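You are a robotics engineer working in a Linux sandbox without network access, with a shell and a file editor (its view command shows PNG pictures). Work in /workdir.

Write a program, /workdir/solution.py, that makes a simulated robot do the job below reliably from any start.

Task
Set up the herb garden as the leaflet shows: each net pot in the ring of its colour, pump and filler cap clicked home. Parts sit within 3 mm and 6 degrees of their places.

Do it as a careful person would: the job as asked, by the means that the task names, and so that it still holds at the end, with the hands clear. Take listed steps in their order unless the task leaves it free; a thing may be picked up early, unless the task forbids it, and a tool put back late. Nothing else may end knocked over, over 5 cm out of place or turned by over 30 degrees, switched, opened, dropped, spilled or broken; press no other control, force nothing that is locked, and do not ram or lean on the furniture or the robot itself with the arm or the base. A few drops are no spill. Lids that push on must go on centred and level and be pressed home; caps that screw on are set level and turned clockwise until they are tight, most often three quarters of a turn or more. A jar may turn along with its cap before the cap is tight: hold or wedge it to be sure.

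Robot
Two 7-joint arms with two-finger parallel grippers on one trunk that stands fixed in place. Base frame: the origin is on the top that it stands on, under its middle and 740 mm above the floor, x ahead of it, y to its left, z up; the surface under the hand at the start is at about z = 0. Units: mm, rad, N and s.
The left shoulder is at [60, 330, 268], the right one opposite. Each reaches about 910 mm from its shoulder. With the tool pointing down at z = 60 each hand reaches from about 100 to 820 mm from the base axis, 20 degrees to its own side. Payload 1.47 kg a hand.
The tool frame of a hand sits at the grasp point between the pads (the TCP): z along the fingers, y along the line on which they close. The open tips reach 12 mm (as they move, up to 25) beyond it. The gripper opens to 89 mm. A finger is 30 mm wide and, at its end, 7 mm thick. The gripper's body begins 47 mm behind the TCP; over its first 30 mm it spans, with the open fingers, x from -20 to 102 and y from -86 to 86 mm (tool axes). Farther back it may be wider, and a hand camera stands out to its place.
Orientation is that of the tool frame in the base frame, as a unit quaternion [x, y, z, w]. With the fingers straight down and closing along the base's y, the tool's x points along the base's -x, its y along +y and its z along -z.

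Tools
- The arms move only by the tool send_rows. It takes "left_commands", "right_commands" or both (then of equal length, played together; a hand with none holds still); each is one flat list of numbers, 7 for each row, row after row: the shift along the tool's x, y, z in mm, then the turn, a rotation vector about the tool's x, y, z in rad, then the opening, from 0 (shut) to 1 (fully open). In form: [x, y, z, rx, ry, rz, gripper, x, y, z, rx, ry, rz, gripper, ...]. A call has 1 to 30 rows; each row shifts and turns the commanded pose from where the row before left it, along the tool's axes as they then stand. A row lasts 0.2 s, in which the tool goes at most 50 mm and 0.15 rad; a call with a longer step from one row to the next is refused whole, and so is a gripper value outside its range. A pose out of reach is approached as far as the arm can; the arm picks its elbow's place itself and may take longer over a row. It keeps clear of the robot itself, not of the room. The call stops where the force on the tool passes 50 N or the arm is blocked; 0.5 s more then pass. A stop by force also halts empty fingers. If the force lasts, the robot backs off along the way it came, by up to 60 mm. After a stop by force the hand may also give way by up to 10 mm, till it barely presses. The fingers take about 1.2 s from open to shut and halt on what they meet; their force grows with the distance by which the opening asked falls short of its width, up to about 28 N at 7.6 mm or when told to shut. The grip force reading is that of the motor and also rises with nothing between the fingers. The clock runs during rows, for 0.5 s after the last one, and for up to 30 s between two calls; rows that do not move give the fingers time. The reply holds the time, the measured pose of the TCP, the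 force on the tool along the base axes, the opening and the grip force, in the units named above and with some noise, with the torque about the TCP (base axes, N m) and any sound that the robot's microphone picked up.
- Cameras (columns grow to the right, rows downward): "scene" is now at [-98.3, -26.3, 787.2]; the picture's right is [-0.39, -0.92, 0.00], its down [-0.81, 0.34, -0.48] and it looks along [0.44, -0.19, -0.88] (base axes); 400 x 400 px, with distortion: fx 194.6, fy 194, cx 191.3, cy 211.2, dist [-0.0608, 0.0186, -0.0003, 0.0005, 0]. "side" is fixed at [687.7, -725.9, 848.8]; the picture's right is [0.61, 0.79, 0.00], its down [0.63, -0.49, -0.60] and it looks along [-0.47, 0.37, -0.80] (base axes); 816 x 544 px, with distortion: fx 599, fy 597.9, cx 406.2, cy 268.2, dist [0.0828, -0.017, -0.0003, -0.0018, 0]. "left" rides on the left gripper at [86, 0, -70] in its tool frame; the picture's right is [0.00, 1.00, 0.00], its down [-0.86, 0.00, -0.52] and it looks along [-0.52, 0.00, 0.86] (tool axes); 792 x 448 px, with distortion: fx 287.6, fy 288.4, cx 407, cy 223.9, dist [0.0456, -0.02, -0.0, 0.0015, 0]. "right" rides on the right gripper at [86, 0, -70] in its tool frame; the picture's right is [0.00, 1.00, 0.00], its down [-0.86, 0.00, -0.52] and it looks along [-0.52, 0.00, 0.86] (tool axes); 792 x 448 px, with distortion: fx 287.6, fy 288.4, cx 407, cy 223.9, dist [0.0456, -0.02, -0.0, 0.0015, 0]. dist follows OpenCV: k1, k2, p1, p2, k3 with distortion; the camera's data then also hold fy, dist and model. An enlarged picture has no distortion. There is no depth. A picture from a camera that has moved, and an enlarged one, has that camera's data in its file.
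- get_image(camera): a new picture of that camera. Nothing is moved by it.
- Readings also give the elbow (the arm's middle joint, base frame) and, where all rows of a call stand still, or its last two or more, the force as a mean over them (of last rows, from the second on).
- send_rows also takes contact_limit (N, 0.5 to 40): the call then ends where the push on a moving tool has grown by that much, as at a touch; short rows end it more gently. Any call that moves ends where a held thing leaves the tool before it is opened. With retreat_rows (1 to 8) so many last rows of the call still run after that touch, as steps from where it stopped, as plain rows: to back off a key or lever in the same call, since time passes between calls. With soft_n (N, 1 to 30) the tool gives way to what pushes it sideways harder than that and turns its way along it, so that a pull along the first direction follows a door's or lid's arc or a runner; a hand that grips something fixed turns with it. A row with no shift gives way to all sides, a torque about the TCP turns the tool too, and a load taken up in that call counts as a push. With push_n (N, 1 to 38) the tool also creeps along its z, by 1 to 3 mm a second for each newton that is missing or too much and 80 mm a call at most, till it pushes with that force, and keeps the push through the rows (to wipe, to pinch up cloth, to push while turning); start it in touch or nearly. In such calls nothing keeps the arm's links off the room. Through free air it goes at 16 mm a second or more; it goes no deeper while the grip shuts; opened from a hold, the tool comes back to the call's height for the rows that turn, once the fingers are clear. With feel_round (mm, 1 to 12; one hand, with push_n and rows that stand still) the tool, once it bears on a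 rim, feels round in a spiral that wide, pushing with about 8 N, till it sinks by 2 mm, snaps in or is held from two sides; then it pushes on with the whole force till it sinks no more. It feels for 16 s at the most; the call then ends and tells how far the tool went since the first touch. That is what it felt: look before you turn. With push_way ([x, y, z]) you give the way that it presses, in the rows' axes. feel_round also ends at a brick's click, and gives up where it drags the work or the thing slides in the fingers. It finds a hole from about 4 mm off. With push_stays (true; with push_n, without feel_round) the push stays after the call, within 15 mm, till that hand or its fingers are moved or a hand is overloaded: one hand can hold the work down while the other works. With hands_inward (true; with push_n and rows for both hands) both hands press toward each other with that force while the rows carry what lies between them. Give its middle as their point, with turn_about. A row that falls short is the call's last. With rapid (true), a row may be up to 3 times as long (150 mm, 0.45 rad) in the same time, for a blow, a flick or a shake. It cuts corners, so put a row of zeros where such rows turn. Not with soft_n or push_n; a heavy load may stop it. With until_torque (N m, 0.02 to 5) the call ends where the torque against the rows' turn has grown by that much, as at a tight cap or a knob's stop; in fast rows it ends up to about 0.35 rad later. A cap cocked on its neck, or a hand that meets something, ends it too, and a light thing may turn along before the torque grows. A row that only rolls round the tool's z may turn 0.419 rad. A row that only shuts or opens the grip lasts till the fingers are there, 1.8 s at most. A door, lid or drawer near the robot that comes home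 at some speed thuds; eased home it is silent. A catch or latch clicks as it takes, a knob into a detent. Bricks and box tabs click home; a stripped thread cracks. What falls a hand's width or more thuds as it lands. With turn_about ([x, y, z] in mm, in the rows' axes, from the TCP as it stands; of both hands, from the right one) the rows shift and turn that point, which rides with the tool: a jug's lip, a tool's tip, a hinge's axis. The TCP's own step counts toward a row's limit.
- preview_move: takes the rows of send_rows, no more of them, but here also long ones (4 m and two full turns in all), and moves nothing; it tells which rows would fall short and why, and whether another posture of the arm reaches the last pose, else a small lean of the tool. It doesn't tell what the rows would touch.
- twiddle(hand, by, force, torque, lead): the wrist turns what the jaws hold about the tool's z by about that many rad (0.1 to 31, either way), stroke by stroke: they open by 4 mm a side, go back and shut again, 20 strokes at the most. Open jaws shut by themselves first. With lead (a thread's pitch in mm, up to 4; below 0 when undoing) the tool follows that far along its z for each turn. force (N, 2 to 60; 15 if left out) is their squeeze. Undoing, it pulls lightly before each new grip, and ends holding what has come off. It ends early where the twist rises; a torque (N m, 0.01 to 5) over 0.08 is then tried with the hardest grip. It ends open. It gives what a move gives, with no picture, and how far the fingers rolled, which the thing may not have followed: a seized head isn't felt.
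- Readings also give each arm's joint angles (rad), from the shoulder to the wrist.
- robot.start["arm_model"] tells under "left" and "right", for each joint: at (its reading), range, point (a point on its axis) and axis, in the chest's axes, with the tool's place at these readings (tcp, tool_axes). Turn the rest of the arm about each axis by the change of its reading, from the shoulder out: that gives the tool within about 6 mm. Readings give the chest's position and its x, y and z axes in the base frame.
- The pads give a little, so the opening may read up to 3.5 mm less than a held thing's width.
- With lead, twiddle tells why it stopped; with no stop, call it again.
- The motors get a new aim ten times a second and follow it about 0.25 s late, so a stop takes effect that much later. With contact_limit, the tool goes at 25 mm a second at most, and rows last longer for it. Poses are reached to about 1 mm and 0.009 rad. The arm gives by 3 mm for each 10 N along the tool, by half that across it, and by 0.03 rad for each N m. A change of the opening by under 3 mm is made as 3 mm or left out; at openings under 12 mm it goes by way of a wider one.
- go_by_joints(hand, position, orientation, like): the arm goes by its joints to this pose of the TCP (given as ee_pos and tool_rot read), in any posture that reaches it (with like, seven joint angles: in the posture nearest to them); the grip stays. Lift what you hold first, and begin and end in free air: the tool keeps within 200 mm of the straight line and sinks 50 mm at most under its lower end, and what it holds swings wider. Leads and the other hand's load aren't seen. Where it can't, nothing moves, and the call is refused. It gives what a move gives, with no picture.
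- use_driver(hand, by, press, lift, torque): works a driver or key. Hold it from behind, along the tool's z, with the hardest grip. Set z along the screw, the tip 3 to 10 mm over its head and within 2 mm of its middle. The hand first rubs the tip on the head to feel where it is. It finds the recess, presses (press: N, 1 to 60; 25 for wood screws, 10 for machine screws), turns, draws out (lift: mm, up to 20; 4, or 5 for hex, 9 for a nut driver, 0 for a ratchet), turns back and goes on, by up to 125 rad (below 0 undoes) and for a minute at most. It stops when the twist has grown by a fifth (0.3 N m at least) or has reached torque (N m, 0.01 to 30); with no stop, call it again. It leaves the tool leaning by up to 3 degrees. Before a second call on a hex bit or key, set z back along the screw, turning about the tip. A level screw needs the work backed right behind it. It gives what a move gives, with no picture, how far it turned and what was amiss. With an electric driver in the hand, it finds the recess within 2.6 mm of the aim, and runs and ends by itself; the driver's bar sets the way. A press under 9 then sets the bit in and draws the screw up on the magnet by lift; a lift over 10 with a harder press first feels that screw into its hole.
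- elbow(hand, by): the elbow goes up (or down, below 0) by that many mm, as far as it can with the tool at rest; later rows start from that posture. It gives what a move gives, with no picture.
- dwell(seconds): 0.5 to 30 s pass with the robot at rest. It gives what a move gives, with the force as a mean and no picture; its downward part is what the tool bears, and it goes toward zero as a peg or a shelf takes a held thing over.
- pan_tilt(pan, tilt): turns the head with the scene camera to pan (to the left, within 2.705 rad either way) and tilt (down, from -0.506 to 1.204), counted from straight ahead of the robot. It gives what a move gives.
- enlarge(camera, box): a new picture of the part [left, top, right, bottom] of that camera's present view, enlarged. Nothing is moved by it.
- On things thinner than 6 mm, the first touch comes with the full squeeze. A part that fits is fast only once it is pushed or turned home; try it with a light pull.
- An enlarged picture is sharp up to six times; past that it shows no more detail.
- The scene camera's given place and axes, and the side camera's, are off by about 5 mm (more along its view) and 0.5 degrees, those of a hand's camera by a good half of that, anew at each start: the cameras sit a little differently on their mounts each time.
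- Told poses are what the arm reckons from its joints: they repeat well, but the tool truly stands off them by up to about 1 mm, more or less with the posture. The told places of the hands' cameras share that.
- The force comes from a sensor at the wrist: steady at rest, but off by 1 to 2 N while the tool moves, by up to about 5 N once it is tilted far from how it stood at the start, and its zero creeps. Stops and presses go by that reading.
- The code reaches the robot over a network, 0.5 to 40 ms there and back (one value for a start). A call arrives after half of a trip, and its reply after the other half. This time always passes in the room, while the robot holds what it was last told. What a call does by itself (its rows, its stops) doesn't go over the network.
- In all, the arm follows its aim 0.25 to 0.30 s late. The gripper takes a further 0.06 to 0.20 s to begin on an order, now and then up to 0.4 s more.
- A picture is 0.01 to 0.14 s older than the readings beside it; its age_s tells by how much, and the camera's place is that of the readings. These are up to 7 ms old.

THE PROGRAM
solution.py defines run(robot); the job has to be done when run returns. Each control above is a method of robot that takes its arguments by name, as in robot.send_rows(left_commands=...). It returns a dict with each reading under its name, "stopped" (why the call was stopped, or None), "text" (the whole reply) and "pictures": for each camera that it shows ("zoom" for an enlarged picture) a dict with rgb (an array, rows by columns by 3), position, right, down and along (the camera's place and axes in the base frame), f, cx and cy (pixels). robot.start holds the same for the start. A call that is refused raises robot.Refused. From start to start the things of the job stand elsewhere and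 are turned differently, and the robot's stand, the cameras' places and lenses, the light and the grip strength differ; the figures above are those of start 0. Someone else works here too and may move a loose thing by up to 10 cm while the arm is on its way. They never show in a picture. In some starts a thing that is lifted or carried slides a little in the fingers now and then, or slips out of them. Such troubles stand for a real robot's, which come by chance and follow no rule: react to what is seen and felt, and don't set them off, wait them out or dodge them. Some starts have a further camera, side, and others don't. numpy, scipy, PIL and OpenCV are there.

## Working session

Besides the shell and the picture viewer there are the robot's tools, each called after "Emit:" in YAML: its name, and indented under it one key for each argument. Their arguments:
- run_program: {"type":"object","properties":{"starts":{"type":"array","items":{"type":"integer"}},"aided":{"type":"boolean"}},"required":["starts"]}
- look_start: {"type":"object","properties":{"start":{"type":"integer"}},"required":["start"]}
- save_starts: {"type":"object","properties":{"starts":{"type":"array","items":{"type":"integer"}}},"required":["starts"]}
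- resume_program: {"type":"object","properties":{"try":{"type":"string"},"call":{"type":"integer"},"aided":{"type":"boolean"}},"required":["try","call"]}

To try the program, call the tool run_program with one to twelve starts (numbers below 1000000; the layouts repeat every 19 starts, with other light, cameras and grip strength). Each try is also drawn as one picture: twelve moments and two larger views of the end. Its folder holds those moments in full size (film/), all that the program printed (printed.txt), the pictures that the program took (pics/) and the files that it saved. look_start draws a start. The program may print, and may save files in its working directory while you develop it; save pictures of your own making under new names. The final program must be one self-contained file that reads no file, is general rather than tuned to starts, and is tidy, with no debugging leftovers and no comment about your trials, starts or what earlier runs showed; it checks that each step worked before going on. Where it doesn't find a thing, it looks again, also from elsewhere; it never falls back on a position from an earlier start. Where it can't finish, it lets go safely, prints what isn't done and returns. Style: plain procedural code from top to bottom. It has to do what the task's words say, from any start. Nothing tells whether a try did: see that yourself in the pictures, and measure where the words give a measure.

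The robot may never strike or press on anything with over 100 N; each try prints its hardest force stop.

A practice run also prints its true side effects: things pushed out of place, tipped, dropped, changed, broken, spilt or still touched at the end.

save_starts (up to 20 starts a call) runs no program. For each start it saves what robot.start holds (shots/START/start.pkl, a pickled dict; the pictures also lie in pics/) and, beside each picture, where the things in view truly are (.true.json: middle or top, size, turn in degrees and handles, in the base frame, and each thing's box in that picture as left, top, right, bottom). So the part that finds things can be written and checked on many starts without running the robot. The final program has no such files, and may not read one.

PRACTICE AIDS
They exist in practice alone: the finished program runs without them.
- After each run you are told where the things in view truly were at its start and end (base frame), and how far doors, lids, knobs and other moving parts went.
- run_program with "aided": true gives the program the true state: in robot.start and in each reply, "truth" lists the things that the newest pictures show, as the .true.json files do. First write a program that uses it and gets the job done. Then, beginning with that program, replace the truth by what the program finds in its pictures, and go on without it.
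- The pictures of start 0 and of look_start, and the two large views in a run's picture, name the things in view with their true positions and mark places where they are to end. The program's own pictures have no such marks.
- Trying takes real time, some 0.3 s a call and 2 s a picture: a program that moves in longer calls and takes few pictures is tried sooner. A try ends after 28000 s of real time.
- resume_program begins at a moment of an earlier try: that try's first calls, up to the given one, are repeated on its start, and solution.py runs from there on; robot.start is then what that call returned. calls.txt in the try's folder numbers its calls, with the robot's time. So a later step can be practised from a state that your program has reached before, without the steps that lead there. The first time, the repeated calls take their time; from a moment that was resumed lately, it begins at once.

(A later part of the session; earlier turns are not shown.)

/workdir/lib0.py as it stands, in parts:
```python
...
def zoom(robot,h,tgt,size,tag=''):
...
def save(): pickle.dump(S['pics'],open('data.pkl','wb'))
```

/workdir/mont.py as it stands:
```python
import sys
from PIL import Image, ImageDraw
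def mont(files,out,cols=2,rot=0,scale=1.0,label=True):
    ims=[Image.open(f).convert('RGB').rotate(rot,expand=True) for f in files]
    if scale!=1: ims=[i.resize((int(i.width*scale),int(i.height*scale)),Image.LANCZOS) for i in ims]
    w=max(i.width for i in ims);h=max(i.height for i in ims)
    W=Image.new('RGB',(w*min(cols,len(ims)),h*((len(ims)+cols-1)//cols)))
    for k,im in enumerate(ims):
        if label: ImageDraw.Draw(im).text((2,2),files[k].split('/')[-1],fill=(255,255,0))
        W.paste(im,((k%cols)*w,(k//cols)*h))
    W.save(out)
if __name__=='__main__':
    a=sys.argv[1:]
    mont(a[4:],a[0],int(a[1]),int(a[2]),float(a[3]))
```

Emit:
run_program:
  starts: [0]

```text
start 0: the program ran to its end; ended at 89 s after 72 calls; force stops 0; side effects: none; picture: runs/005_start0/film.png
truly, at the start (base frame, mm): red level float middle [463.0, -563.0, 43.0], turned -177.0 degrees; planting deck middle [234.0, 115.0, 32.0], turned -91.0 degrees; green net pot middle [240.0, -528.0, 30.0], turned -90.0 degrees; seed plug middle [395.0, -376.0, 35.0], turned -90.0 degrees; clear dome middle [320.0, -376.0, 26.0], turned -90.0 degrees; purple net pot middle [203.0, -300.0, 22.0], turned -4.0 degrees; seed plug middle [395.0, -452.0, 35.0], turned -90.0 degrees; clear dome middle [320.0, -452.0, 26.0], turned -90.0 degrees; yellow net pot middle [84.0, -568.0, 22.0], turned -175.0 degrees; seed plug middle [395.0, -528.0, 35.0], turned -90.0 degrees; clear dome middle [320.0, -528.0, 26.0], turned -90.0 degrees; orange net pot middle [151.0, -450.0, 22.0], turned 162.0 degrees; seed plug middle [427.0, -616.0, 35.0], turned 32.0 degrees; clear dome middle [320.0, -604.0, 26.0], turned -90.0 degrees; lamp post middle [427.0, 11.0, 93.0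], turned -91.0 degrees; grow lamp middle [372.0, 112.0, 28.0], turned -91.0 degrees
truly, at the end (base frame, mm): red level float middle [463.0, -563.0, 43.0], turned -177.0 degrees; planting deck middle [234.0, 115.0, 32.0], turned -91.0 degrees; green net pot middle [240.0, -528.0, 30.0], turned -90.0 degrees; seed plug middle [395.0, -376.0, 35.0], turned -90.0 degrees; clear dome middle [320.0, -376.0, 26.0], turned -90.0 degrees; purple net pot middle [203.0, -300.0, 22.0], turned -4.0 degrees; seed plug middle [395.0, -452.0, 35.0], turned -90.0 degrees; clear dome middle [320.0, -452.0, 26.0], turned -90.0 degrees; yellow net pot middle [84.0, -568.0, 22.0], turned -175.0 degrees; seed plug middle [395.0, -528.0, 35.0], turned -90.0 degrees; clear dome middle [320.0, -528.0, 26.0], turned -90.0 degrees; orange net pot middle [151.0, -450.0, 22.0], turned 162.0 degrees; seed plug middle [427.0, -616.0, 35.0], turned 32.0 degrees; clear dome middle [320.0, -604.0, 26.0], turned -90.0 degrees; lamp post middle [427.0, 11.0, 93.0], turned -91.0 degrees; grow lamp middle [372.0, 112.0, 28.0], turned -91.0 degrees
 -0.3] [-0.002   0.0008 -0.0023] [ 0.3  -0.55  0.08  2.38  0.17  1.47 -2.5 ]
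right to [ 282.  -182.9  394.3] err [-0.3 -0.1  0.4] [-0.002   0.0008 -0.0023] [ 0.31 -0.56  0.09  2.05  0.18  1.8  -2.43]
time 58.278510093688965
right to [ 300. -300.  330.] err [ 0.3  0.1 -0.6] [0.004 0.002 0.   ] [-0.55 -0.92  0.39  2.4   0.31  1.63 -0.29]
left to [300.   21.5 430.6] err [ 1.  -1.  -0.5] [0.0044 0.0031 0.0047] [ 0.87 -0.81 -0.24  2.55  0.99  0.83  1.71]
right to [ 300. -300.  330.] err [-0.1  0.7  0.3] [ 0.0014 -0.0042 -0.0028] [-0.07 -0.83  0.12  2.41  0.09  1.55 -1.56]
1 88.8 0.1 72.8
0.75 66.8 0.2 74.1
0.5 44.8 0.0 75.4
0.25 22.0 0.1 76.7
0 0.0 22.8 78.0
[0.3, 0, 0] [300.0, -299.3, 330.2] [0.705, 0.71, 0.002, 0.001] 78.9
[0.3, 0, 0] [300.0, -299.3, 330.2] [0.705, 0.71, 0.002, 0.001] 79.7
[0.3, 0, 0] [300.0, -299.3, 330.2] [0.705, 0.71, 0.002, 0.001] 80.5
[0, 0.5, 0] [300.3, -298.3, 330.1] [0.705, 0.71, 0.002, 0.001] 81.3
[0, 0.5, 0] [301.3, -298.9, 331.3] [0.705, 0.709, 0.002, 0.0] 82.1
[0, 0, 1] [301.1, -298.9, 329.9] [0.705, 0.71, 0.002, 0.001] 82.9
[0, 0, 1] [301.4, -298.8, 329.0] [0.705, 0.71, 0.002, 0.001] 83.7
[0, 0, 0] [301.4, -298.8, 329.0] [0.705, 0.71, 0.002, 0.001] 84.5
[0, 0, 0] [301.4, -298.8, 329.0] [0.705, 0.71, 0.002, 0.001] 85.3
[-2, 0, 0] [301.5, -301.0, 328.9] [0.705, 0.709, 0.002, 0.001] 86.1
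[0, 0, 0] [301.5, -300.9, 328.8] [0.705, 0.71, 0.002, 0.001] 86.9
[0, 0, 30] [301.3, -300.9, 299.0] [0.705, 0.71, 0.002, 0.001] 87.7
[0, 0, 0] [301.1, -301.0, 298.8] [0.705, 0.71, 0.002, 0.001] 88.5
[0, 0, 0] [301.1, -301.0, 298.8] [0.705, 0.71, 0.002, 0.001] 89.3
time_s: 89.3
left_ee_pos: [301.0, 20.7, 430.0]
left_tool_rot: [0.591, 0.594, -0.386, 0.386]
left_force: [0.2, 0.5, 0.2]
left_mean force: [0.07, 0.51, 0.06]
left_ft_torque: [0.16, 0.05, -0.03]
left_gripper_width: 88.8
left_grip_force: 0.0
left_joint angles: [0.866, -0.813, -0.244, 2.552, 0.991, 0.833, 1.712]
left_elbow: [-45.8, 473.9, 506.2]
right_ee_pos: [301.1, -301.0, 298.8]
right_tool_rot: [0.705, 0.71, 0.002, 0.001]
right_force: [0.4, -0.5, 0.2]
right_mean force: [0.42, -0.41, 0.23]
right_ft_torque: [0.08, 0.05, 0.0]
right_gripper_width: 0.0
right_grip_force: 22.8
right_joint angles: [-0.08, -0.848, 0.131, 2.51, 0.101, 1.471, -1.58]
right_elbow: [-124.2, -308.1, 501.0]
right joints allow a turn about the tool's z of: [6.283, -3.316]
chest position: [-0.1, -0.0, 268.0]
chest axes: [[1.0, 0.0, 0.0], [0.0, 1.0, 0.0], [0.0, 0.0, 1.0]]
head pan, tilt: [-0.401, 1.066]
time 92.99072408676147
```

```bash
cd /workdir; R=$(ls -d runs/* | tail -1); ls $R; head -62 $R/printed.txt
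```

```text
calls.txt
data.pkl
film
film.png
pics
printed.txt
solution.py
left to [ 329.7 -190.   275.7] err [ 0.2  0.1 -0.3] [ 0.0026 -0.0009  0.0037] [ 0.75  0.57  0.37  1.15  0.06  1.59 -2.06]
left to [ 295.9 -222.8  245. ] err [ 0.2 -0.5  0.2] [-0.0008  0.0044 -0.0058] [ 1.04  0.46  0.16  1.39 -0.07  1.31 -0.64]
left to [ 319.9 -146.5  272.4] err [-0.9  1.  -0.1] [-0.0037 -0.0051  0.001 ] [ 1.27  0.22 -0.22  1.65  0.05  1.27  2.28]
left to [ 304.1 -189.4  277. ] err [ 0.7  0.4 -0.5] [0.0028 0.0059 0.0023] [ 1.26  0.21 -0.1   1.7  -0.1   1.09  0.67]
left to [ 325.6 -202.4  394.3] err [-0.8 -0.5  0.4] [ 0.0004 -0.0038  0.0007] [ 1.22  0.32 -0.09  1.21 -0.09  1.45  0.6 ]
left to [233.1 115.6 262. ] err [ 0.9 -0.3 -1.3] [ 0.0004 -0.0038  0.0007] [ 1.14 -0.9  -0.14  2.69 -0.22  1.18  0.57]
left to [221.7  70.7 257.4] err [0.4 0.3 0.1] [-0.0036  0.0048 -0.0014] [ 1.56 -0.66 -0.45  2.48 -0.28  1.29 -0.56]
left to [211.5 112.7 260.9] err [-0.1  0.2  0.1] [ 0.0032 -0.0057 -0.002 ] [ 1.81 -0.95 -0.66  2.51 -0.42  1.48 -1.61]
left to [246.2 150.9 308.5] err [-0.8 -0.4  0.6] [0.0012 0.0049 0.0008] [ 0.59 -0.74  0.18  2.41  0.03  1.5   1.96]
left to [350. 200. 330.] err [ 0.8  0.9 -0.6] [-0.0014 -0.0014 -0.    ] [ 0.42 -0.55 -0.    2.26 -0.    1.43  1.99]
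left to [372.  281.2 195.9] err [-0.4 -0.5 -0.1] [0.0012 0.0018 0.0009] [ 0.43 -0.52 -0.61  2.63  0.35  1.04  1.27]
left to [330. 250. 300.] err [-0.3  0.3  0.5] [-0.0042 -0.0014 -0.0028] [ 0.34 -0.69 -0.04  2.43 -0.02  1.4   1.88]
right to [ 300. -500.  300.] err [0.2 0.4 0.8] [-0.004 -0.004  0.   ] [-0.67 -0.65  0.04  2.4   0.02  1.38 -0.64]
right to [ 303.9 -190.   277. ] err [-0.5  0.1  0.4] [ 0.0043  0.0036 -0.0002] [-0.29 -1.09  0.6   2.59  0.52  1.36  0.05]
right to [ 306. -224.  245.] err [ 0.  -0.2 -0.2] [ 0.     -0.0028  0.0019] [-0.75 -1.18  0.77  2.55  0.7   1.61  1.19]
right to [ 301.7 -144.1  272.4] err [0.1 0.4 1. ] [-0.0001  0.0028  0.0027] [ 0.07 -0.68  0.46  2.44  0.29  1.34 -1.28]
right to [ 306.  -190.3  277. ] err [ 0.4 -0.2 -0.3] [-0.002   0.0008 -0.0023] [ 0.3  -0.55  0.08  2.38  0.17  1.47 -2.5 ]
right to [ 282.  -182.9  394.3] err [-0.3 -0.1  0.4] [-0.002   0.0008 -0.0023] [ 0.31 -0.56  0.09  2.05  0.18  1.8  -2.43]
time 58.278510093688965
right to [ 300. -300.  330.] err [ 0.3  0.1 -0.6] [0.004 0.002 0.   ] [-0.55 -0.92  0.39  2.4   0.31  1.63 -0.29]
left to [300.   21.5 430.6] err [ 1.  -1.  -0.5] [0.0044 0.0031 0.0047] [ 0.87 -0.81 -0.24  2.55  0.99  0.83  1.71]
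right to [ 300. -300.  330.] err [-0.1  0.7  0.3] [ 0.0014 -0.0042 -0.0028] [-0.07 -0.83  0.12  2.41  0.09  1.55 -1.56]
1 88.8 0.1 72.8
0.75 66.8 0.2 74.1
0.5 44.8 0.0 75.4
0.25 22.0 0.1 76.7
0 0.0 22.8 78.0
[0.3, 0, 0] [300.0, -299.3, 330.2] [0.705, 0.71, 0.002, 0.001] 78.9
[0.3, 0, 0] [300.0, -299.3, 330.2] [0.705, 0.71, 0.002, 0.001] 79.7
[0.3, 0, 0] [300.0, -299.3, 330.2] [0.705, 0.71, 0.002, 0.001] 80.5
[0, 0.5, 0] [300.3, -298.3, 330.1] [0.705, 0.71, 0.002, 0.001] 81.3
[0, 0.5, 0] [301.3, -298.9, 331.3] [0.705, 0.709, 0.002, 0.0] 82.1
[0, 0, 1] [301.1, -298.9, 329.9] [0.705, 0.71, 0.002, 0.001] 82.9
[0, 0, 1] [301.4, -298.8, 329.0] [0.705, 0.71, 0.002, 0.001] 83.7
[0, 0, 0] [301.4, -298.8, 329.0] [0.705, 0.71, 0.002, 0.001] 84.5
[0, 0, 0] [301.4, -298.8, 329.0] [0.705, 0.71, 0.002, 0.001] 85.3
[-2, 0, 0] [301.5, -301.0, 328.9] [0.705, 0.709, 0.002, 0.001] 86.1
[0, 0, 0] [301.5, -300.9, 328.8] [0.705, 0.71, 0.002, 0.001] 86.9
[0, 0, 30] [301.3, -300.9, 299.0] [0.705, 0.71, 0.002, 0.001] 87.7
[0, 0, 0] [301.1, -301.0, 298.8] [0.705, 0.71, 0.002, 0.001] 88.5
[0, 0, 0] [301.1, -301.0, 298.8] [0.705, 0.71, 0.002, 0.001] 89.3
time_s: 89.3
left_ee_pos: [301.0, 20.7, 430.0]
left_tool_rot: [0.591, 0.594, -0.386, 0.386]
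left_force: [0.2, 0.5, 0.2]
left_mean force: [0.07, 0.51, 0.06]
left_ft_torque: [0.16, 0.05, -0.03]
left_gripper_width: 88.8
left_grip_force: 0.0
left_joint angles: [0.866, -0.813, -0.244, 2.552, 0.991, 0.833, 1.712]
left_elbow: [-45.8, 473.9, 506.2]
right_ee_pos: [301.1, -301.0, 298.8]
right_tool_rot: [0.705, 0.71, 0.002, 0.001]
right_force: [0.4, -0.5, 0.2]
right_mean force: [0.42, -0.41, 0.23]
right_ft_torque: [0.08, 0.05, 0.0]
right_gripper_width: 0.0
right_grip_force: 22.8
right_joint angles: [-0.08, -0.848, 0.131, 2.51, 0.101, 1.471, -1.58]
right_elbow: [-124.2, -308.1, 501.0]
right joints allow a turn about the tool's z of: [6.283, -3.316]
chest position: [-0.1, -0.0, 268.0]
```

```bash
cd /workdir; P=runs/005_start0/pics; F=($(ls $P/*zoom.png | tail -12)); python3 mont.py pics/a.png 2 0 1 ${F[0]} ${F[1]} ${F[2]} ${F[3]} ${F[10]} ${F[11]}; python3 - <<'E'
import pickle
for i in range(19):
    s=pickle.load(open(f'/workdir/shots/{i}/start.pkl','rb'))
    print(i,[(c,p['f'],p['cx'],p['cy'],p['dist'][0],p['rgb'].shape[:2]) for c,p in s['pictures'].items() if c in('left','right')],s['left_ee_pos'],s['right_ee_pos'],s['chest position'],s['head pan, tilt'])
E
```

```text
0 [('right', 287.6, 407.0, 223.9, np.float64(0.0456), (448, 792)), ('left', 287.6, 407.0, 223.9, np.float64(0.0456), (448, 792))] [319.2, -27.3, 365.7] [68.8, -730.7, 277.1] [-0.1, -0.0, 268.0] [-0.401, 1.066]
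1 [('right', 287.6, 407.0, 223.9, np.float64(0.0456), (448, 792)), ('left', 287.6, 407.0, 223.9, np.float64(0.0456), (448, 792))] [389.0, 46.5, 312.7] [422.8, -326.0, 274.1] [-0.0, -0.0, 268.1] [0.197, 1.047]
2 [('right', 287.6, 407.0, 223.9, np.float64(0.0456), (448, 792)), ('left', 287.6, 407.0, 223.9, np.float64(0.0456), (448, 792))] [463.1, 21.4, 330.7] [348.8, -303.6, 358.2] [-0.1, 0.0, 267.9] [0.154, 1.023]
3 [('right', 287.6, 407.0, 223.9, np.float64(0.0456), (448, 792)), ('left', 287.6, 407.0, 223.9, np.float64(0.0456), (448, 792))] [497.0, 4.9, 325.0] [497.3, -437.8, 321.1] [0.0, 0.1, 268.0] [0.269, 1.133]
4 [('right', 287.6, 407.0, 223.9, np.float64(0.0456), (448, 792)), ('left', 287.6, 407.0, 223.9, np.float64(0.0456), (448, 792))] [389.7, -37.4, 318.4] [186.1, -710.0, 364.3] [0.1, 0.0, 268.0] [-0.154, 1.059]
5 [('right', 287.6, 407.0, 223.9, np.float64(0.0456), (448, 792)), ('left', 287.6, 407.0, 223.9, np.float64(0.0456), (448, 792))] [380.5, 92.7, 323.3] [380.8, -261.8, 350.3] [-0.1, 0.0, 268.1] [0.269, 1.197]
6 [('right', 287.6, 407.0, 223.9, np.float64(0.0456), (448, 792)), ('left', 287.6, 407.0, 223.9, np.float64(0.0456), (448, 792))] [387.9, -55.0, 307.4] [394.2, -530.3, 358.3] [-0.0, 0.1, 268.0] [-0.136, 1.073]
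7 [('right', 287.6, 407.0, 223.9, np.float64(0.0456), (448, 792)), ('left', 287.6, 407.0, 223.9, np.float64(0.0456), (448, 792))] [389.1, -42.2, 319.9] [68.1, -730.4, 311.6] [0.0, -0.1, 268.0] [-0.44, 1.026]
8 [('right', 287.6, 407.0, 223.9, np.float64(0.0456), (448, 792)), ('left', 287.6, 407.0, 223.9, np.float64(0.0456), (448, 792))] [389.8, -37.7, 329.9] [68.0, -730.9, 315.8] [0.1, 0.0, 268.0] [-0.339, 1.068]
9 [('right', 287.6, 407.0, 223.9, np.float64(0.0456), (448, 792)), ('left', 287.6, 407.0, 223.9, np.float64(0.0456), (448, 792))] [318.0, -36.7, 365.1] [68.6, -730.3, 256.9] [0.1, 0.0, 268.1] [-0.307, 1.082]
10 [('right', 287.6, 407.0, 223.9, np.float64(0.0456), (448, 792)), ('left', 287.6, 407.0, 223.9, np.float64(0.0456), (448, 792))] [389.8, 40.3, 285.0] [348.8, -304.2, 334.1] [0.0, -0.0, 268.1] [0.351, 1.129]
11 [('right', 287.6, 407.0, 223.9, np.float64(0.0456), (448, 792)), ('left', 287.6, 407.0, 223.9, np.float64(0.0456), (448, 792))] [511.0, 13.7, 296.7] [444.1, -476.8, 331.2] [0.0, -0.1, 268.1] [0.209, 0.977]
12 [('right', 287.6, 407.0, 223.9, np.float64(0.0456), (448, 792)), ('left', 287.6, 407.0, 223.9, np.float64(0.0456), (448, 792))] [387.1, -62.6, 302.3] [549.8, -330.6, 303.3] [-0.0, 0.2, 268.0] [-0.318, 1.012]
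13 [('right', 287.6, 407.0, 223.9, np.float64(0.0456), (448, 792)), ('left', 287.6, 407.0, 223.9, np.float64(0.0456), (448, 792))] [389.4, -40.9, 308.2] [68.8, -730.5, 365.5] [0.0, -0.1, 268.2] [-0.435, 1.072]
14 [('right', 287.6, 407.0, 223.9, np.float64(0.0456), (448, 792)), ('left', 287.6, 407.0, 223.9, np.float64(0.0456), (448, 792))] [462.1, 27.2, 289.2] [488.6, -426.4, 276.2] [0.0, 0.1, 268.0] [0.213, 1.086]
15 [('right', 287.6, 407.0, 223.9, np.float64(0.0456), (448, 792)), ('left', 287.6, 407.0, 223.9, np.float64(0.0456), (448, 792))] [461.9, -29.5, 268.4] [389.6, -498.1, 344.4] [-0.1, 0.1, 268.0] [-0.171, 1.183]
16 [('right', 287.6, 407.0, 223.9, np.float64(0.0456), (448, 792)), ('left', 287.6, 407.0, 223.9, np.float64(0.0456), (448, 792))] [527.5, 1.6, 260.7] [358.3, -396.5, 329.6] [0.1, 0.0, 267.9] [0.223, 1.126]
17 [('right', 287.6, 407.0, 223.9, np.float64(0.0456), (448, 792)), ('left', 287.6, 407.0, 223.9, np.float64(0.0456), (448, 792))] [456.5, 74.1, 256.1] [405.1, -284.1, 365.3] [-0.1, -0.1, 268.0] [0.276, 1.096]
18 [('right', 287.6, 407.0, 223.9, np.float64(0.0456), (448, 792)), ('left', 287.6, 407.0, 223.9, np.float64(0.0456), (448, 792))] [387.6, -58.2, 311.3] [391.0, -437.9, 335.7] [0.1, 0.1, 268.0] [0.185, 1.068]
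```

View /workdir/pics/a.png

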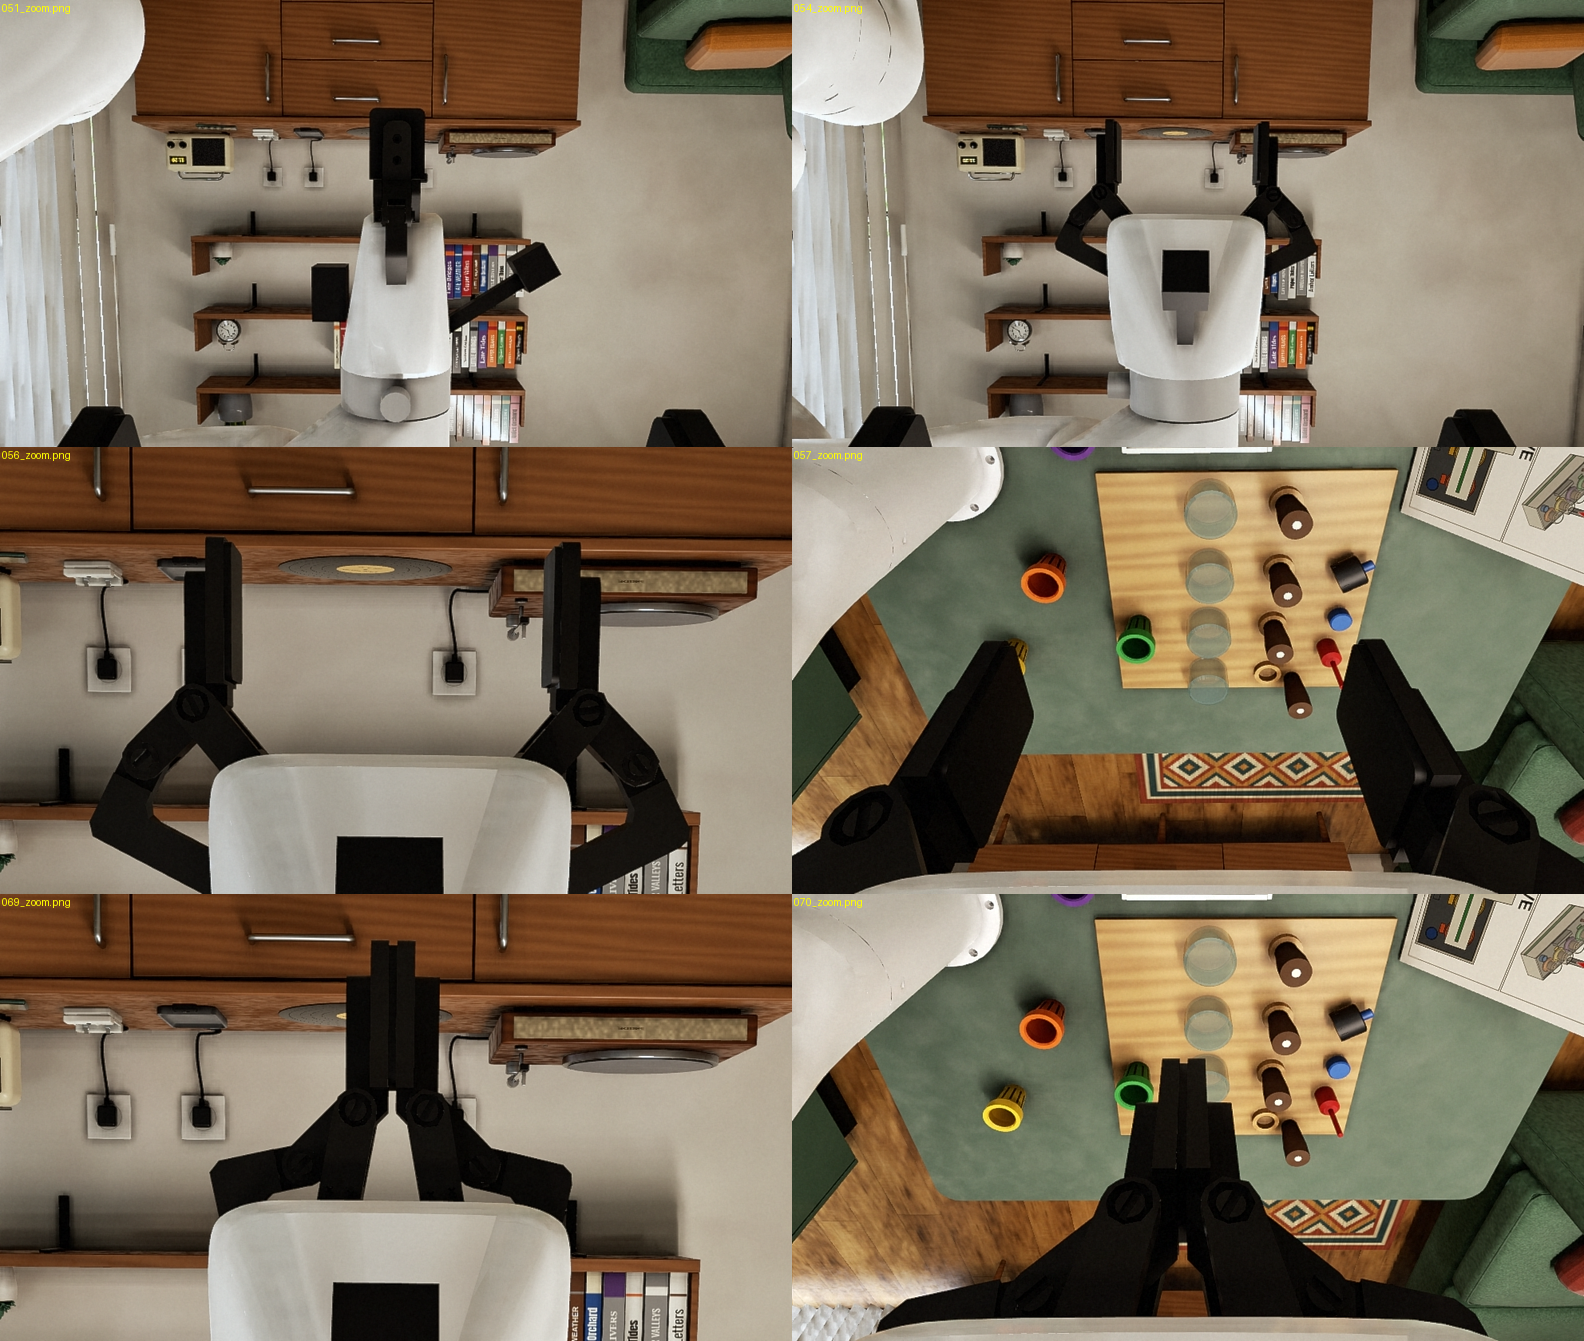

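```bash
mkdir -p /workdir/src; cd /workdir; cat > src/a_base.py <<'E'
"""Sets up the herb garden: float, pump, deck, pots, plugs, domes, cap, post, lamp.

Every part is found and measured by fitting its shape to the edges in pictures of the hand cameras.
Poses are 4 x 4 matrices in the base frame; lengths are in mm and angles in rad.
"""
import cv2
import numpy as np
from scipy.spatial import ConvexHull
from scipy.spatial.transform import Rotation

UP = np.array([0.0, 0.0, 1.0])
DOWN = np.diag([-1.0, 1.0, -1.0])


# ---------------------------------------------------------------- poses

def rot(vector):
    return Rotation.from_rotvec(np.asarray(vector, float)).as_matrix()


def rotvec(matrix):
    return Rotation.from_matrix(matrix[:3, :3]).as_rotvec()


def about_z(angle):
    return rot([0, 0, angle])


def about_y(angle):
    return rot([0, angle, 0])


def frame(position=(0, 0, 0), axes=None):
    pose = np.eye(4)
    pose[:3, 3] = position
    if axes is not None:
        pose[:3, :3] = axes
    return pose


def inverse(pose):
    return frame(-pose[:3, :3].T @ pose[:3, 3], pose[:3, :3].T)


def apply(pose, points):
    return np.asarray(points, float) @ pose[:3, :3].T + pose[:3, 3]


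def shifted(pose, by):
    return frame(pose[:3, 3] + by, pose[:3, :3])


def unit(vector):
    return vector / np.maximum(np.linalg.norm(vector, axis=-1, keepdims=True), 1e-9)


def wrap(angle):
    return (angle + np.pi) % (2 * np.pi) - np.pi


def turn_between(a, b):
    """The rotation vector that takes direction a to direction b the shortest way."""
    axis = np.cross(a, b)
    return unit(axis) * np.arctan2(np.linalg.norm(axis), np.dot(a, b))


def heading(pose):
    return np.arctan2(pose[1, 0], pose[0, 0])


def lean(pose):
    """The angle between a part's own z axis and the vertical."""
    return np.arccos(np.clip(pose[2, 2], -1, 1))


def grid(xs, ys, zs=(0.0,)):
    return np.stack(np.meshgrid(xs, ys, zs, indexing="ij"), -1).reshape(-1, 3).astype(float)


# ---------------------------------------------------------------- shapes

def block(x0, x1, y0, y1, z0, z1):
    return grid((x0, x1), (y0, y1), (z0, z1))


def circle(radius, z, x=0.0, y=0.0, count=32):
    angles = np.arange(count) * 2 * np.pi / count
    return np.stack([x + radius * np.cos(angles), y + radius * np.sin(angles), np.full(count, float(z))], 1)


def rectangle(x0, x1, y0, y1, z):
    return np.array([(x0, y0, z), (x1, y0, z), (x1, y1, z), (x0, y1, z)], float)


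def lathe(*profile, x=0.0, y=0.0):
    return np.vstack([circle(radius, z, x, y) for radius, z in profile])


def make_shape(solids, marks=(), spacing=2.0):
    """Samples the edges of convex solids, and of outlines marked on their level faces.

    Each sample holds a point, the edge's direction and the normals of the two faces that meet there.
    """
    edges, hulls = [], []
    for corners in solids:
        hull = ConvexHull(corners)
        hulls.append(np.unique(hull.equations.round(5), axis=0))
        for face, (triangle, neighbours) in enumerate(zip(hull.simplices, hull.neighbors)):
            for k, other in enumerate(neighbours):
                normals = hull.equations[face, :3], hull.equations[other, :3]
                if other > face and normals[0] @ normals[1] < 0.9999:
                    edges.append((*corners[np.delete(triangle, k)], *normals))
    for outline in marks:
        edges += [(a, b, UP, UP) for a, b in zip(outline, np.roll(outline, -1, 0))]
    samples = []
    for a, b, first, second in edges:
        count = max(1, round(np.linalg.norm(b - a) / spacing))
        samples += [(a + (b - a) * (k + 0.5) / count, unit(b - a), first, second) for k in range(count)]
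    points, ways, first, second = np.array(samples).transpose(1, 0, 2)
    bend = (first * second).sum(1)
    corners = np.vstack(solids)
    return {"points": points, "ways": ways, "first": first, "second": second,
            "sharp": (bend < 0.9) | (bend > 0.99995), "hulls": hulls, "solids": solids, "corners": corners,
            "middle": (corners.min(0) + corners.max(0)) / 2}


def hidden(hulls, eye, points):
    """Which points lie behind any of the convex hulls as seen from the eye."""
    result = np.zeros(len(points), bool)
    for planes in hulls:
        start = planes[:, :3] @ eye + planes[:, 3] + 0.05
        slope = (points - eye) @ planes[:, :3].T
        crossing = -start / np.where(np.abs(slope) < 1e-9, 1e-9, slope)
        enter = np.where(slope < -1e-9, crossing, 0).max(1)
        leave = np.where(slope >= -1e-9, crossing, 1).min(1)
        result |= (enter < leave) & (enter < 0.999)
    return result
E
cat > dev_fit.py <<'E'
exec(open('/workdir/src/a_base.py').read())
import pickle
from PIL import Image
MOUNT={'left':np.eye(4),'right':np.eye(4)}
def mkview(p):
    return dict(told=frame(p['position'],Rotation.from_matrix(np.stack([p['right'],p['down'],p['along']],1)).as_matrix()),hand=p['hand'],f=p['f'],c=np.array([p['cx'],p['cy']]),rgb=p['rgb'],img=cv2.GaussianBlur(p['rgb'].astype(np.float32),(0,0),0.8),tag=p.get('tag'),r=p.get('r'))
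def cam(v): return v['told']@MOUNT[v['hand']]
def project(v,P):
    q=apply(inverse(cam(v)),P); return v['c']+v['f']*q[...,:2]/q[...,2:]
def outline(shape,pose,v):
    eye=apply(inverse(pose),cam(v)[:3,3]); d=eye-shape['points']
    a=(d*shape['first']).sum(1)>0; b=(d*shape['second']).sum(1)>0
    k=np.flatnonzero((a!=b)|(a&shape['sharp']))
    k=k[~hidden(shape['hulls'],eye,shape['points'][k])]
    return k
def measure(v,uv,n,L):
    s=np.arange(-L-1,L+2,dtype=np.float32); t=n[:,::-1]*[1,-1]
    prof=0
    for o in(-1.5,0,1.5):
        g=(uv+o*t)[:,None]+s[None,:,None]*n[:,None]
        prof=prof+cv2.remap(v['img'],g.astype(np.float32),None,cv2.INTER_LINEAR,borderMode=cv2.BORDER_REPLICATE)/3
    G=np.linalg.norm(prof[:,2:]-prof[:,:-2],axis=2)/2
    peak=(G[:,1:-1]>=G[:,:-2])&(G[:,1:-1]>G[:,2:])&(G[:,1:-1]>1.5)
    off=s[2:-2]
    val=peak*np.sqrt(np.minimum(G[:,1:-1],20))*np.exp(-0.5*(off/(0.6*L))**2)
    j=val.argmax(1); i=np.arange(len(j))
    a,b,c=G[i,j],G[i,j+1],G[i,j+2]
    d=off[j]+0.5*(a-c)/np.minimum(a-2*b+c,-1e-6)
    return d,np.where(val[i,j]>0,np.minimum(b/8,1),0)
def terms(shape,pose,v,L):
    k=outline(shape,pose,v); P=apply(pose,shape['points'][k]); W=shape['ways'][k]@pose[:3,:3].T
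    uv=project(v,P); t=unit(project(v,P+0.1*W)-uv); n=t[:,::-1]*[-1,1]
    h,w=v['rgb'].shape[:2]; ok=(uv>3).all(1)&(uv<[w-4,h-4]).all(1)
    k,P,uv,n=k[ok],P[ok],uv[ok],n[ok]
    if not len(k): return None
    d,wt=measure(v,uv,n,L)
    C=cam(v); q=apply(inverse(C),P)
    g=v['f']/q[:,2:]*np.column_stack([n,-(n*q[:,:2]).sum(1)/q[:,2]])
    return k,P,q,g,d,wt
def fit(objs,views,Ls=(16,12,8,6,4,3,3,3),calib=(),dimsig=5.):
    """objs: list of dict(make, dims, free(list of names), pose, sig, tags)"""
    for L in Ls:
        N=sum(6+len(o['free']) for o in objs)+6*len(calib); H=np.zeros((N,N)); B=np.zeros(N); at=0; res=[]
        for o in objs:
            sh=o['shape']=o['make'](**o['dims']); pose=o['pose']; nd=len(o['free'])
            dP=[]
            for f in o['free']:
                s2=o['make'](**{**o['dims'],f:o['dims'][f]+1e-3})
                from scipy.spatial import cKDTree
                j=cKDTree(np.hstack([s2['points'],np.abs(s2['ways']),s2['first']+s2['second']])).query(np.hstack([sh['points'],np.abs(sh['ways']),sh['first']+sh['second']]))[1]
                dd=(s2['points'][j]-sh['points'])/1e-3; dd[np.linalg.norm(dd,axis=1)>5]=0
                dP.append(dd@pose[:3,:3].T)
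            for v in views:
                if o.get('tags') and v['tag'] not in o['tags']: continue
                T=terms(sh,pose,v,L)
                if T is None: continue
                k,P,q,g,d,wt=T; gw=g@cam(v)[:3,:3].T
                J=np.zeros((len(k),N)); J[:,at:at+3]=gw; J[:,at+3:at+6]=np.cross(P-pose[:3,3],gw)
                for i in range(nd): J[:,at+6+i]=(gw*dP[i][k]).sum(1)
                if v['hand'] in calib:
                    c=N-6*len(calib)+6*calib.index(v['hand']); J[:,c:c+3]=-g; J[:,c+3:c+6]=-np.cross(q,g)
                w=wt/(1+(d/(L/4))**2)**2*0.2
                H+=J.T@(J*w[:,None]); B+=J.T@(w*d); res.append((round(float(np.sqrt((w*d*d).sum()/max(w.sum(),1e-6))),2),round(float(((np.abs(d)<1)&(wt>0)).mean()),2)))
            H[range(at,at+6),range(at,at+6)]+=1/np.array(o['sig'])**2
            H[range(at+6,at+6+nd),range(at+6,at+6+nd)]+=1/dimsig**2
            at+=6+nd
        for i,h in enumerate(calib):
            c=at+6*i; pr=1/np.array([3,3,3,.006,.006,.006])**2; H[range(c,c+6),range(c,c+6)]+=pr; B[c:c+6]-=pr*np.r_[MOUNT[h][:3,3],rotvec(MOUNT[h])]
        x=np.linalg.solve(H,B); at=0
        for o in objs:
            o['pose']=frame(o['pose'][:3,3]+x[at:at+3],rot(x[at+3:at+6])@o['pose'][:3,:3])
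            for i,f in enumerate(o['free']): o['dims'][f]+=x[at+6+i]
            at+=6+len(o['free'])
        for i,h in enumerate(calib): MOUNT[h]=MOUNT[h]@frame(x[at+6*i:at+6*i+3],rot(x[at+6*i+3:at+6*i+6]))
    print('res',res)
    for o in objs: print(o['make'].__name__,o['pose'][:3,3].round(2),'yaw',np.degrees(heading(o['pose'])).round(2),'lean',np.degrees(lean(o['pose'])).round(2),{k:round(float(v),2) for k,v in o['dims'].items()})
    for h in calib: print(h,MOUNT[h][:3,3].round(2),np.degrees(rotvec(MOUNT[h])).round(3))
def draw(v,objs,s=1):
    im=cv2.resize(v['rgb'],None,fx=s,fy=s,interpolation=cv2.INTER_CUBIC)
    for o in objs:
        sh=o['make'](**o['dims']); k=outline(sh,o['pose'],v)
        for u in (project(v,apply(o['pose'],sh['points'][k]))+0.5)*s-0.5:
            if np.abs(u).max()<5000: cv2.circle(im,(int(round(u[0]*8)),int(round(u[1]*8))),7,(255,0,255),-1,cv2.LINE_AA,3)
    return im
def show(ims,cols=2,out='/workdir/pics/a.png'):
    h=max(i.shape[0] for i in ims); w=max(i.shape[1] for i in ims)
    W=np.zeros((h*((len(ims)+cols-1)//cols),w*cols,3),np.uint8)
    for k,i in enumerate(ims): W[k//cols*h:k//cols*h+i.shape[0],k%cols*w:k%cols*w+i.shape[1]]=i
    Image.fromarray(W).save(out)
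def ray(v,uv):
    C=cam(v); return C[:3,3],unit(C[:3,:3]@np.r_[(np.array(uv)-v['c'])/v['f'],1])
def onz(v,uv,z):
    o,d=ray(v,uv); return o+d*(z-o[2])/d[2]
def tri(obs):
    A=0;b=0
    for v,uv in obs:
        o,d=ray(v,uv); M=np.eye(3)-np.outer(d,d); A=A+M; b=b+M@o
    return np.linalg.solve(A,b)
def loadrun(d,hands):
    import glob,json
    out=[]
    for f,h in zip(sorted(glob.glob(d+'/pics/*zoom.png')),hands):
        p=json.load(open(f[:-3]+'json')); p['rgb']=np.array(Image.open(f).convert('RGB')); p['hand']=h; p['tag']=f; out.append(mkview(p))
    return out
E
cat > t3.py <<'E'
from dev_fit import *
V=[mkview(p) for p in pickle.load(open('runs/005_start0/data.pkl','rb'))]
V3=loadrun('runs/003_start0',['left']*5+['right']*4)
def f(u,v): return (791-u,446-v)
a,b=V3[0],V3[1]
for n,p,q in [('back right corner',(747,48),(1508-792,45)),('peg top',(502,304),(1298-792,320)),('cup',(113,305),(895-792,312)),('sock',(409,44),(1200-792,42)),('floorBR',(665,88),(1443-792,128)),('ledge',(712,66),(1479-792,68))]:
    print(n,tri([(a,f(*p)),(b,f(*q))]).round(1))
for p in [(770,408),(747,48),(0,407),(0,44),(336,44),(409,44),(350,33),(396,33)]: print(onz(a,f(*p),60).round(1))
d=V3[2]
for n,p in [('BL',(81,522)),('BR',(726,542)),('FR',(735,836)),('FL',(54,816)),('g',(179,621)),('p',(327,626)),('y',(475,630)),('o',(622,635)),('o out',(693,635)),('o in',(672,635)),('small',(126,754)),('sm r',(140,754)),('big',(666,773)),('big r',(691,773)),('tab',(449,706)),('tab',(497,733))]:
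    print(n,(about_z(np.radians(1))@(onz(d,f(p[0],p[1]-447),25)-[234,115,25])).round(1))
for p in [(297,782),(494,787),(494,823),(295,819)]: print('h',(about_z(np.radians(1))@(onz(d,f(p[0],p[1]-447),43)-[234,115,25])).round(1))
d=V3[3]
for p in [(880,673),(1503,690),(1506,811),(872,794),(901,726),(1479,759),(1159,550),(1228,552),(1227,681)]: print('lamp',(about_z(np.radians(1))@(onz(d,f(p[0]-792,p[1]-447),47)-[372,112,47])).round(1))
E
python3 t3.py
```

```text
back right corner [ 363.9 -313.    63.1]
peg top [ 272.8 -232.5   13.9]
cup [273.7 -83.1  21. ]
sock [ 365.7 -195.7   62.8]
floorBR [ 359.5 -303.2    9. ]
ledge [ 359.3 -304.    54.5]
[ 243.2 -314.2   60. ]
[ 364.6 -314.7   60. ]
[244.7 -60.9  60. ]
[366.7 -52.7  60. ]
[ 366.4 -170.3   60. ]
[ 366.3 -195.9   60. ]
[ 370.4 -175.2   60. ]
[ 370.3 -191.4   60. ]
BL [ 53.6 121.5   0. ]
BR [  50.9 -128.1    0. ]
FR [ -58.6 -126.8    0. ]
FL [-55.9 122.8  -0. ]
g [16.2 81.5  0. ]
p [15.4 25.3  0. ]
y [ 15.  -30.9   0. ]
o [ 14.2 -86.9   0. ]
o out [  14.7 -114.     0. ]
o in [  14.6 -105.9    0. ]
small [-33.3  98.1   0. ]
sm r [-33.2  92.9   0. ]
big [ -36.6 -102.1    0. ]
big r [ -36.4 -111.4    0. ]
tab [-13.6 -21.3   0. ]
tab [-23.2 -39.3   0. ]
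h [-39.9  32.5  18. ]
h [-40.4 -35.9  18. ]
h [-52.4 -35.9  18. ]
h [-52.3  32.7  18. ]
lamp [ -3.1 106.6   0. ]
lamp [  -5.6 -111.4    0. ]
lamp [ -46.5 -110.9    0. ]
lamp [-44.3 106.7   0. ]
lamp [-21.2  98.1   0. ]
lamp [ -29.3 -102.2    0. ]
lamp [41.9  9.7  0. ]
lamp [ 41.6 -15.    0. ]
lamp [ -4. -15.   0.]
```

```bash
cd /workdir; cat > dev_models.py <<'E'
from dev_fit import *
def tank(a=60,b=130,h=62,w=4,fl=4,lz=54,ly=120,s1=85,sw=12.5,si=8.5,sx=72.5,sh=62,cx=-31,cy=100,cr=17,ci=14,ch=22,px=-30,py=-50,pr=4,ph=14):
    return make_shape([block(-a,-a+w,-b,b,0,h),block(a-w,a,-b,b,0,h),block(-a,a,-b,-b+w,0,h),block(-a,a,b-w,b,0,h),block(-a,a,-b,b,0,fl),
      block(-a+w,a-w,ly,b-w,0,lz),block(-a+w,a-w,-b+w,-ly,0,lz),block(a,s1,-sw,sw,0,sh),lathe((cr,fl),(cr,ch),x=cx,y=cy),lathe((pr,fl),(pr,ph),x=px,y=py)],
      [rectangle(sx-si,sx+si,-si,si,sh),circle(ci,ch,cx,cy)],3)
def deck(a=55,b=125,t=5,rx=17,p=56,ro=27,ri=19,sx=-31,sy=100,sr=5,bx=-34,by=-100,br=9.5,h0=-50,h1=-38,hy=35,hz=23):
    return make_shape([block(-a,a,-b,b,0,t),block(h0,h1,-hy,hy,t,hz)],[circle(r,t,rx,y*p) for r in(ro,ri) for y in(-1.5,-.5,.5,1.5)]+[circle(sr,t,sx,sy),circle(br,t,bx,by)],3)
def lamp(x0=-76,x1=-36,b=110,t=14,aw=12,ax=12,sh=38,sx=12,g0=-59.5,g1=-52.5,gy=100,at=14):
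    return make_shape([block(x0,x1,-b,b,-t,0),block(x1,ax,-aw,aw,-at,0),block(-sx,ax,-aw,aw,-sh,-at)],[rectangle(g0,g1,-gy,gy,0)],3)
def post(w=8,h=170): return make_shape([block(-w,w,-w,w,0,h)])
def O(make,pose,sig,free=None,tags=None,**dims):
    import inspect
    d={k:float(p.default) for k,p in inspect.signature(make).parameters.items()}; d.update(dims)
    return dict(make=make,dims=d,free=list(d) if free=='all' else list(free or []),pose=pose,sig=sig,tags=tags)
FLAT=[10,10,.001,1e-5,1e-5,.1]
E
cat > t3.py <<'E'
from dev_models import *
V=[mkview(p) for p in pickle.load(open('runs/005_start0/data.pkl','rb'))]
T=O(tank,frame([305,-184,0],about_z(-0.02)),FLAT,tags=['tank'])
D=O(deck,frame([232,113,20],about_z(-0.02)),FLAT,tags=['deck'])
L=O(lamp,frame([402,109,47],about_z(-0.02)),FLAT,tags=['lamp'])
fit([T,D],V,(24,20,16,12,8,6),('left','right'))
T['free']=list(T['dims']);D['free']=list(D['dims']);T['free'].remove('h');T['free'].append('h');D['free'].remove('t')
fit([T,D],V,(12,8,6,4,4,3,3,3),('left','right'))
fit([L],V,(16,12,8))
L['free']=list(L['dims']); L['free'].remove('ax')
fit([L],V,(12,8,6,4,3,3))
pickle.dump((MOUNT,T['pose'],T['dims'],D['dims'],L['dims']),open('cal0.pkl','wb'))
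show([draw(V[i],[T,D,L]) for i in (1,2,15,16,7,13)])
E
python3 t3.py
```

```text
res [(0.61, 0.73), (0.87, 0.43), (0.78, 0.5), (0.98, 0.35), (1.24, 0.21), (0.96, 0.35), (1.02, 0.35), (1.03, 0.31), (0.96, 0.35), (0.95, 0.36), (1.35, 0.1), (1.25, 0.15), (0.76, 0.58), (1.1, 0.19)]
tank [ 305.95 -182.93    0.  ] yaw -0.71 lean 0.0 {'a': 60.0, 'b': 130.0, 'h': 62.0, 'w': 4.0, 'fl': 4.0, 'lz': 54.0, 'ly': 120.0, 's1': 85.0, 'sw': 12.5, 'si': 8.5, 'sx': 72.5, 'sh': 62.0, 'cx': -31.0, 'cy': 100.0, 'cr': 17.0, 'ci': 14.0, 'ch': 22.0, 'px': -30.0, 'py': -50.0, 'pr': 4.0, 'ph': 14.0}
deck [232.92 112.78  20.  ] yaw -1.8 lean 0.0 {'a': 55.0, 'b': 125.0, 't': 5.0, 'rx': 17.0, 'p': 56.0, 'ro': 27.0, 'ri': 19.0, 'sx': -31.0, 'sy': 100.0, 'sr': 5.0, 'bx': -34.0, 'by': -100.0, 'br': 9.5, 'h0': -50.0, 'h1': -38.0, 'hy': 35.0, 'hz': 23.0}
left [1.66 2.04 1.58] [ 0.26  -0.302  0.178]
right [ 1.54  0.74 -0.58] [ 0.268 -0.231  0.298]
res [(0.32, 0.86), (0.38, 0.48), (0.31, 0.73), (0.39, 0.63), (0.35, 0.42), (0.52, 0.43), (0.53, 0.38), (0.59, 0.34), (0.53, 0.41), (0.51, 0.46), (0.59, 0.14), (0.58, 0.17), (0.28, 0.86), (0.43, 0.36)]
tank [ 305.98 -182.99    0.  ] yaw -0.39 lean 0.0 {'a': 59.64, 'b': 129.52, 'h': 63.13, 'w': 3.64, 'fl': 6.54, 'lz': 53.83, 'ly': 120.18, 's1': 84.91, 'sw': 12.45, 'si': 8.41, 'sx': 72.63, 'sh': 61.68, 'cx': -30.89, 'cy': 100.15, 'cr': 16.24, 'ci': 14.13, 'ch': 22.47, 'px': -30.23, 'py': -48.85, 'pr': 3.99, 'ph': 12.52}
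deck [232.18 112.34  20.  ] yaw -1.6 lean 0.0 {'a': 54.26, 'b': 125.49, 't': 5.0, 'rx': 18.16, 'p': 55.69, 'ro': 26.83, 'ri': 18.72, 'sx': -31.51, 'sy': 99.24, 'sr': 4.74, 'bx': -32.57, 'by': -99.45, 'br': 9.11, 'h0': -49.06, 'h1': -38.43, 'hy': 34.36, 'hz': 23.42}
left [-0.6  -0.3   1.42] [-0.189  0.084 -0.022]
right [ 1.6   0.87 -0.06] [ 0.286 -0.215  0.238]
res [(1.69, 0.1), (2.19, 0.07), (1.17, 0.34), (0.91, 0.5), (1.36, 0.23)]
lamp [402.21 109.3   47.  ] yaw -1.41 lean 0.0 {'x0': -76.0, 'x1': -36.0, 'b': 110.0, 't': 14.0, 'aw': 12.0, 'ax': 12.0, 'sh': 38.0, 'sx': 12.0, 'g0': -59.5, 'g1': -52.5, 'gy': 100.0, 'at': 14.0}
res [(0.52, 0.17), (0.44, 0.18), (0.27, 0.51), (0.34, 0.84), (0.28, 0.47)]
lamp [402.07 109.36  47.  ] yaw -1.56 lean 0.0 {'x0': -76.18, 'x1': -35.64, 'b': 109.97, 't': 12.73, 'aw': 11.89, 'ax': 12.0, 'sh': 38.37, 'sx': 12.46, 'g0': -58.63, 'g1': -52.68, 'gy': 101.08, 'at': 14.55}
```

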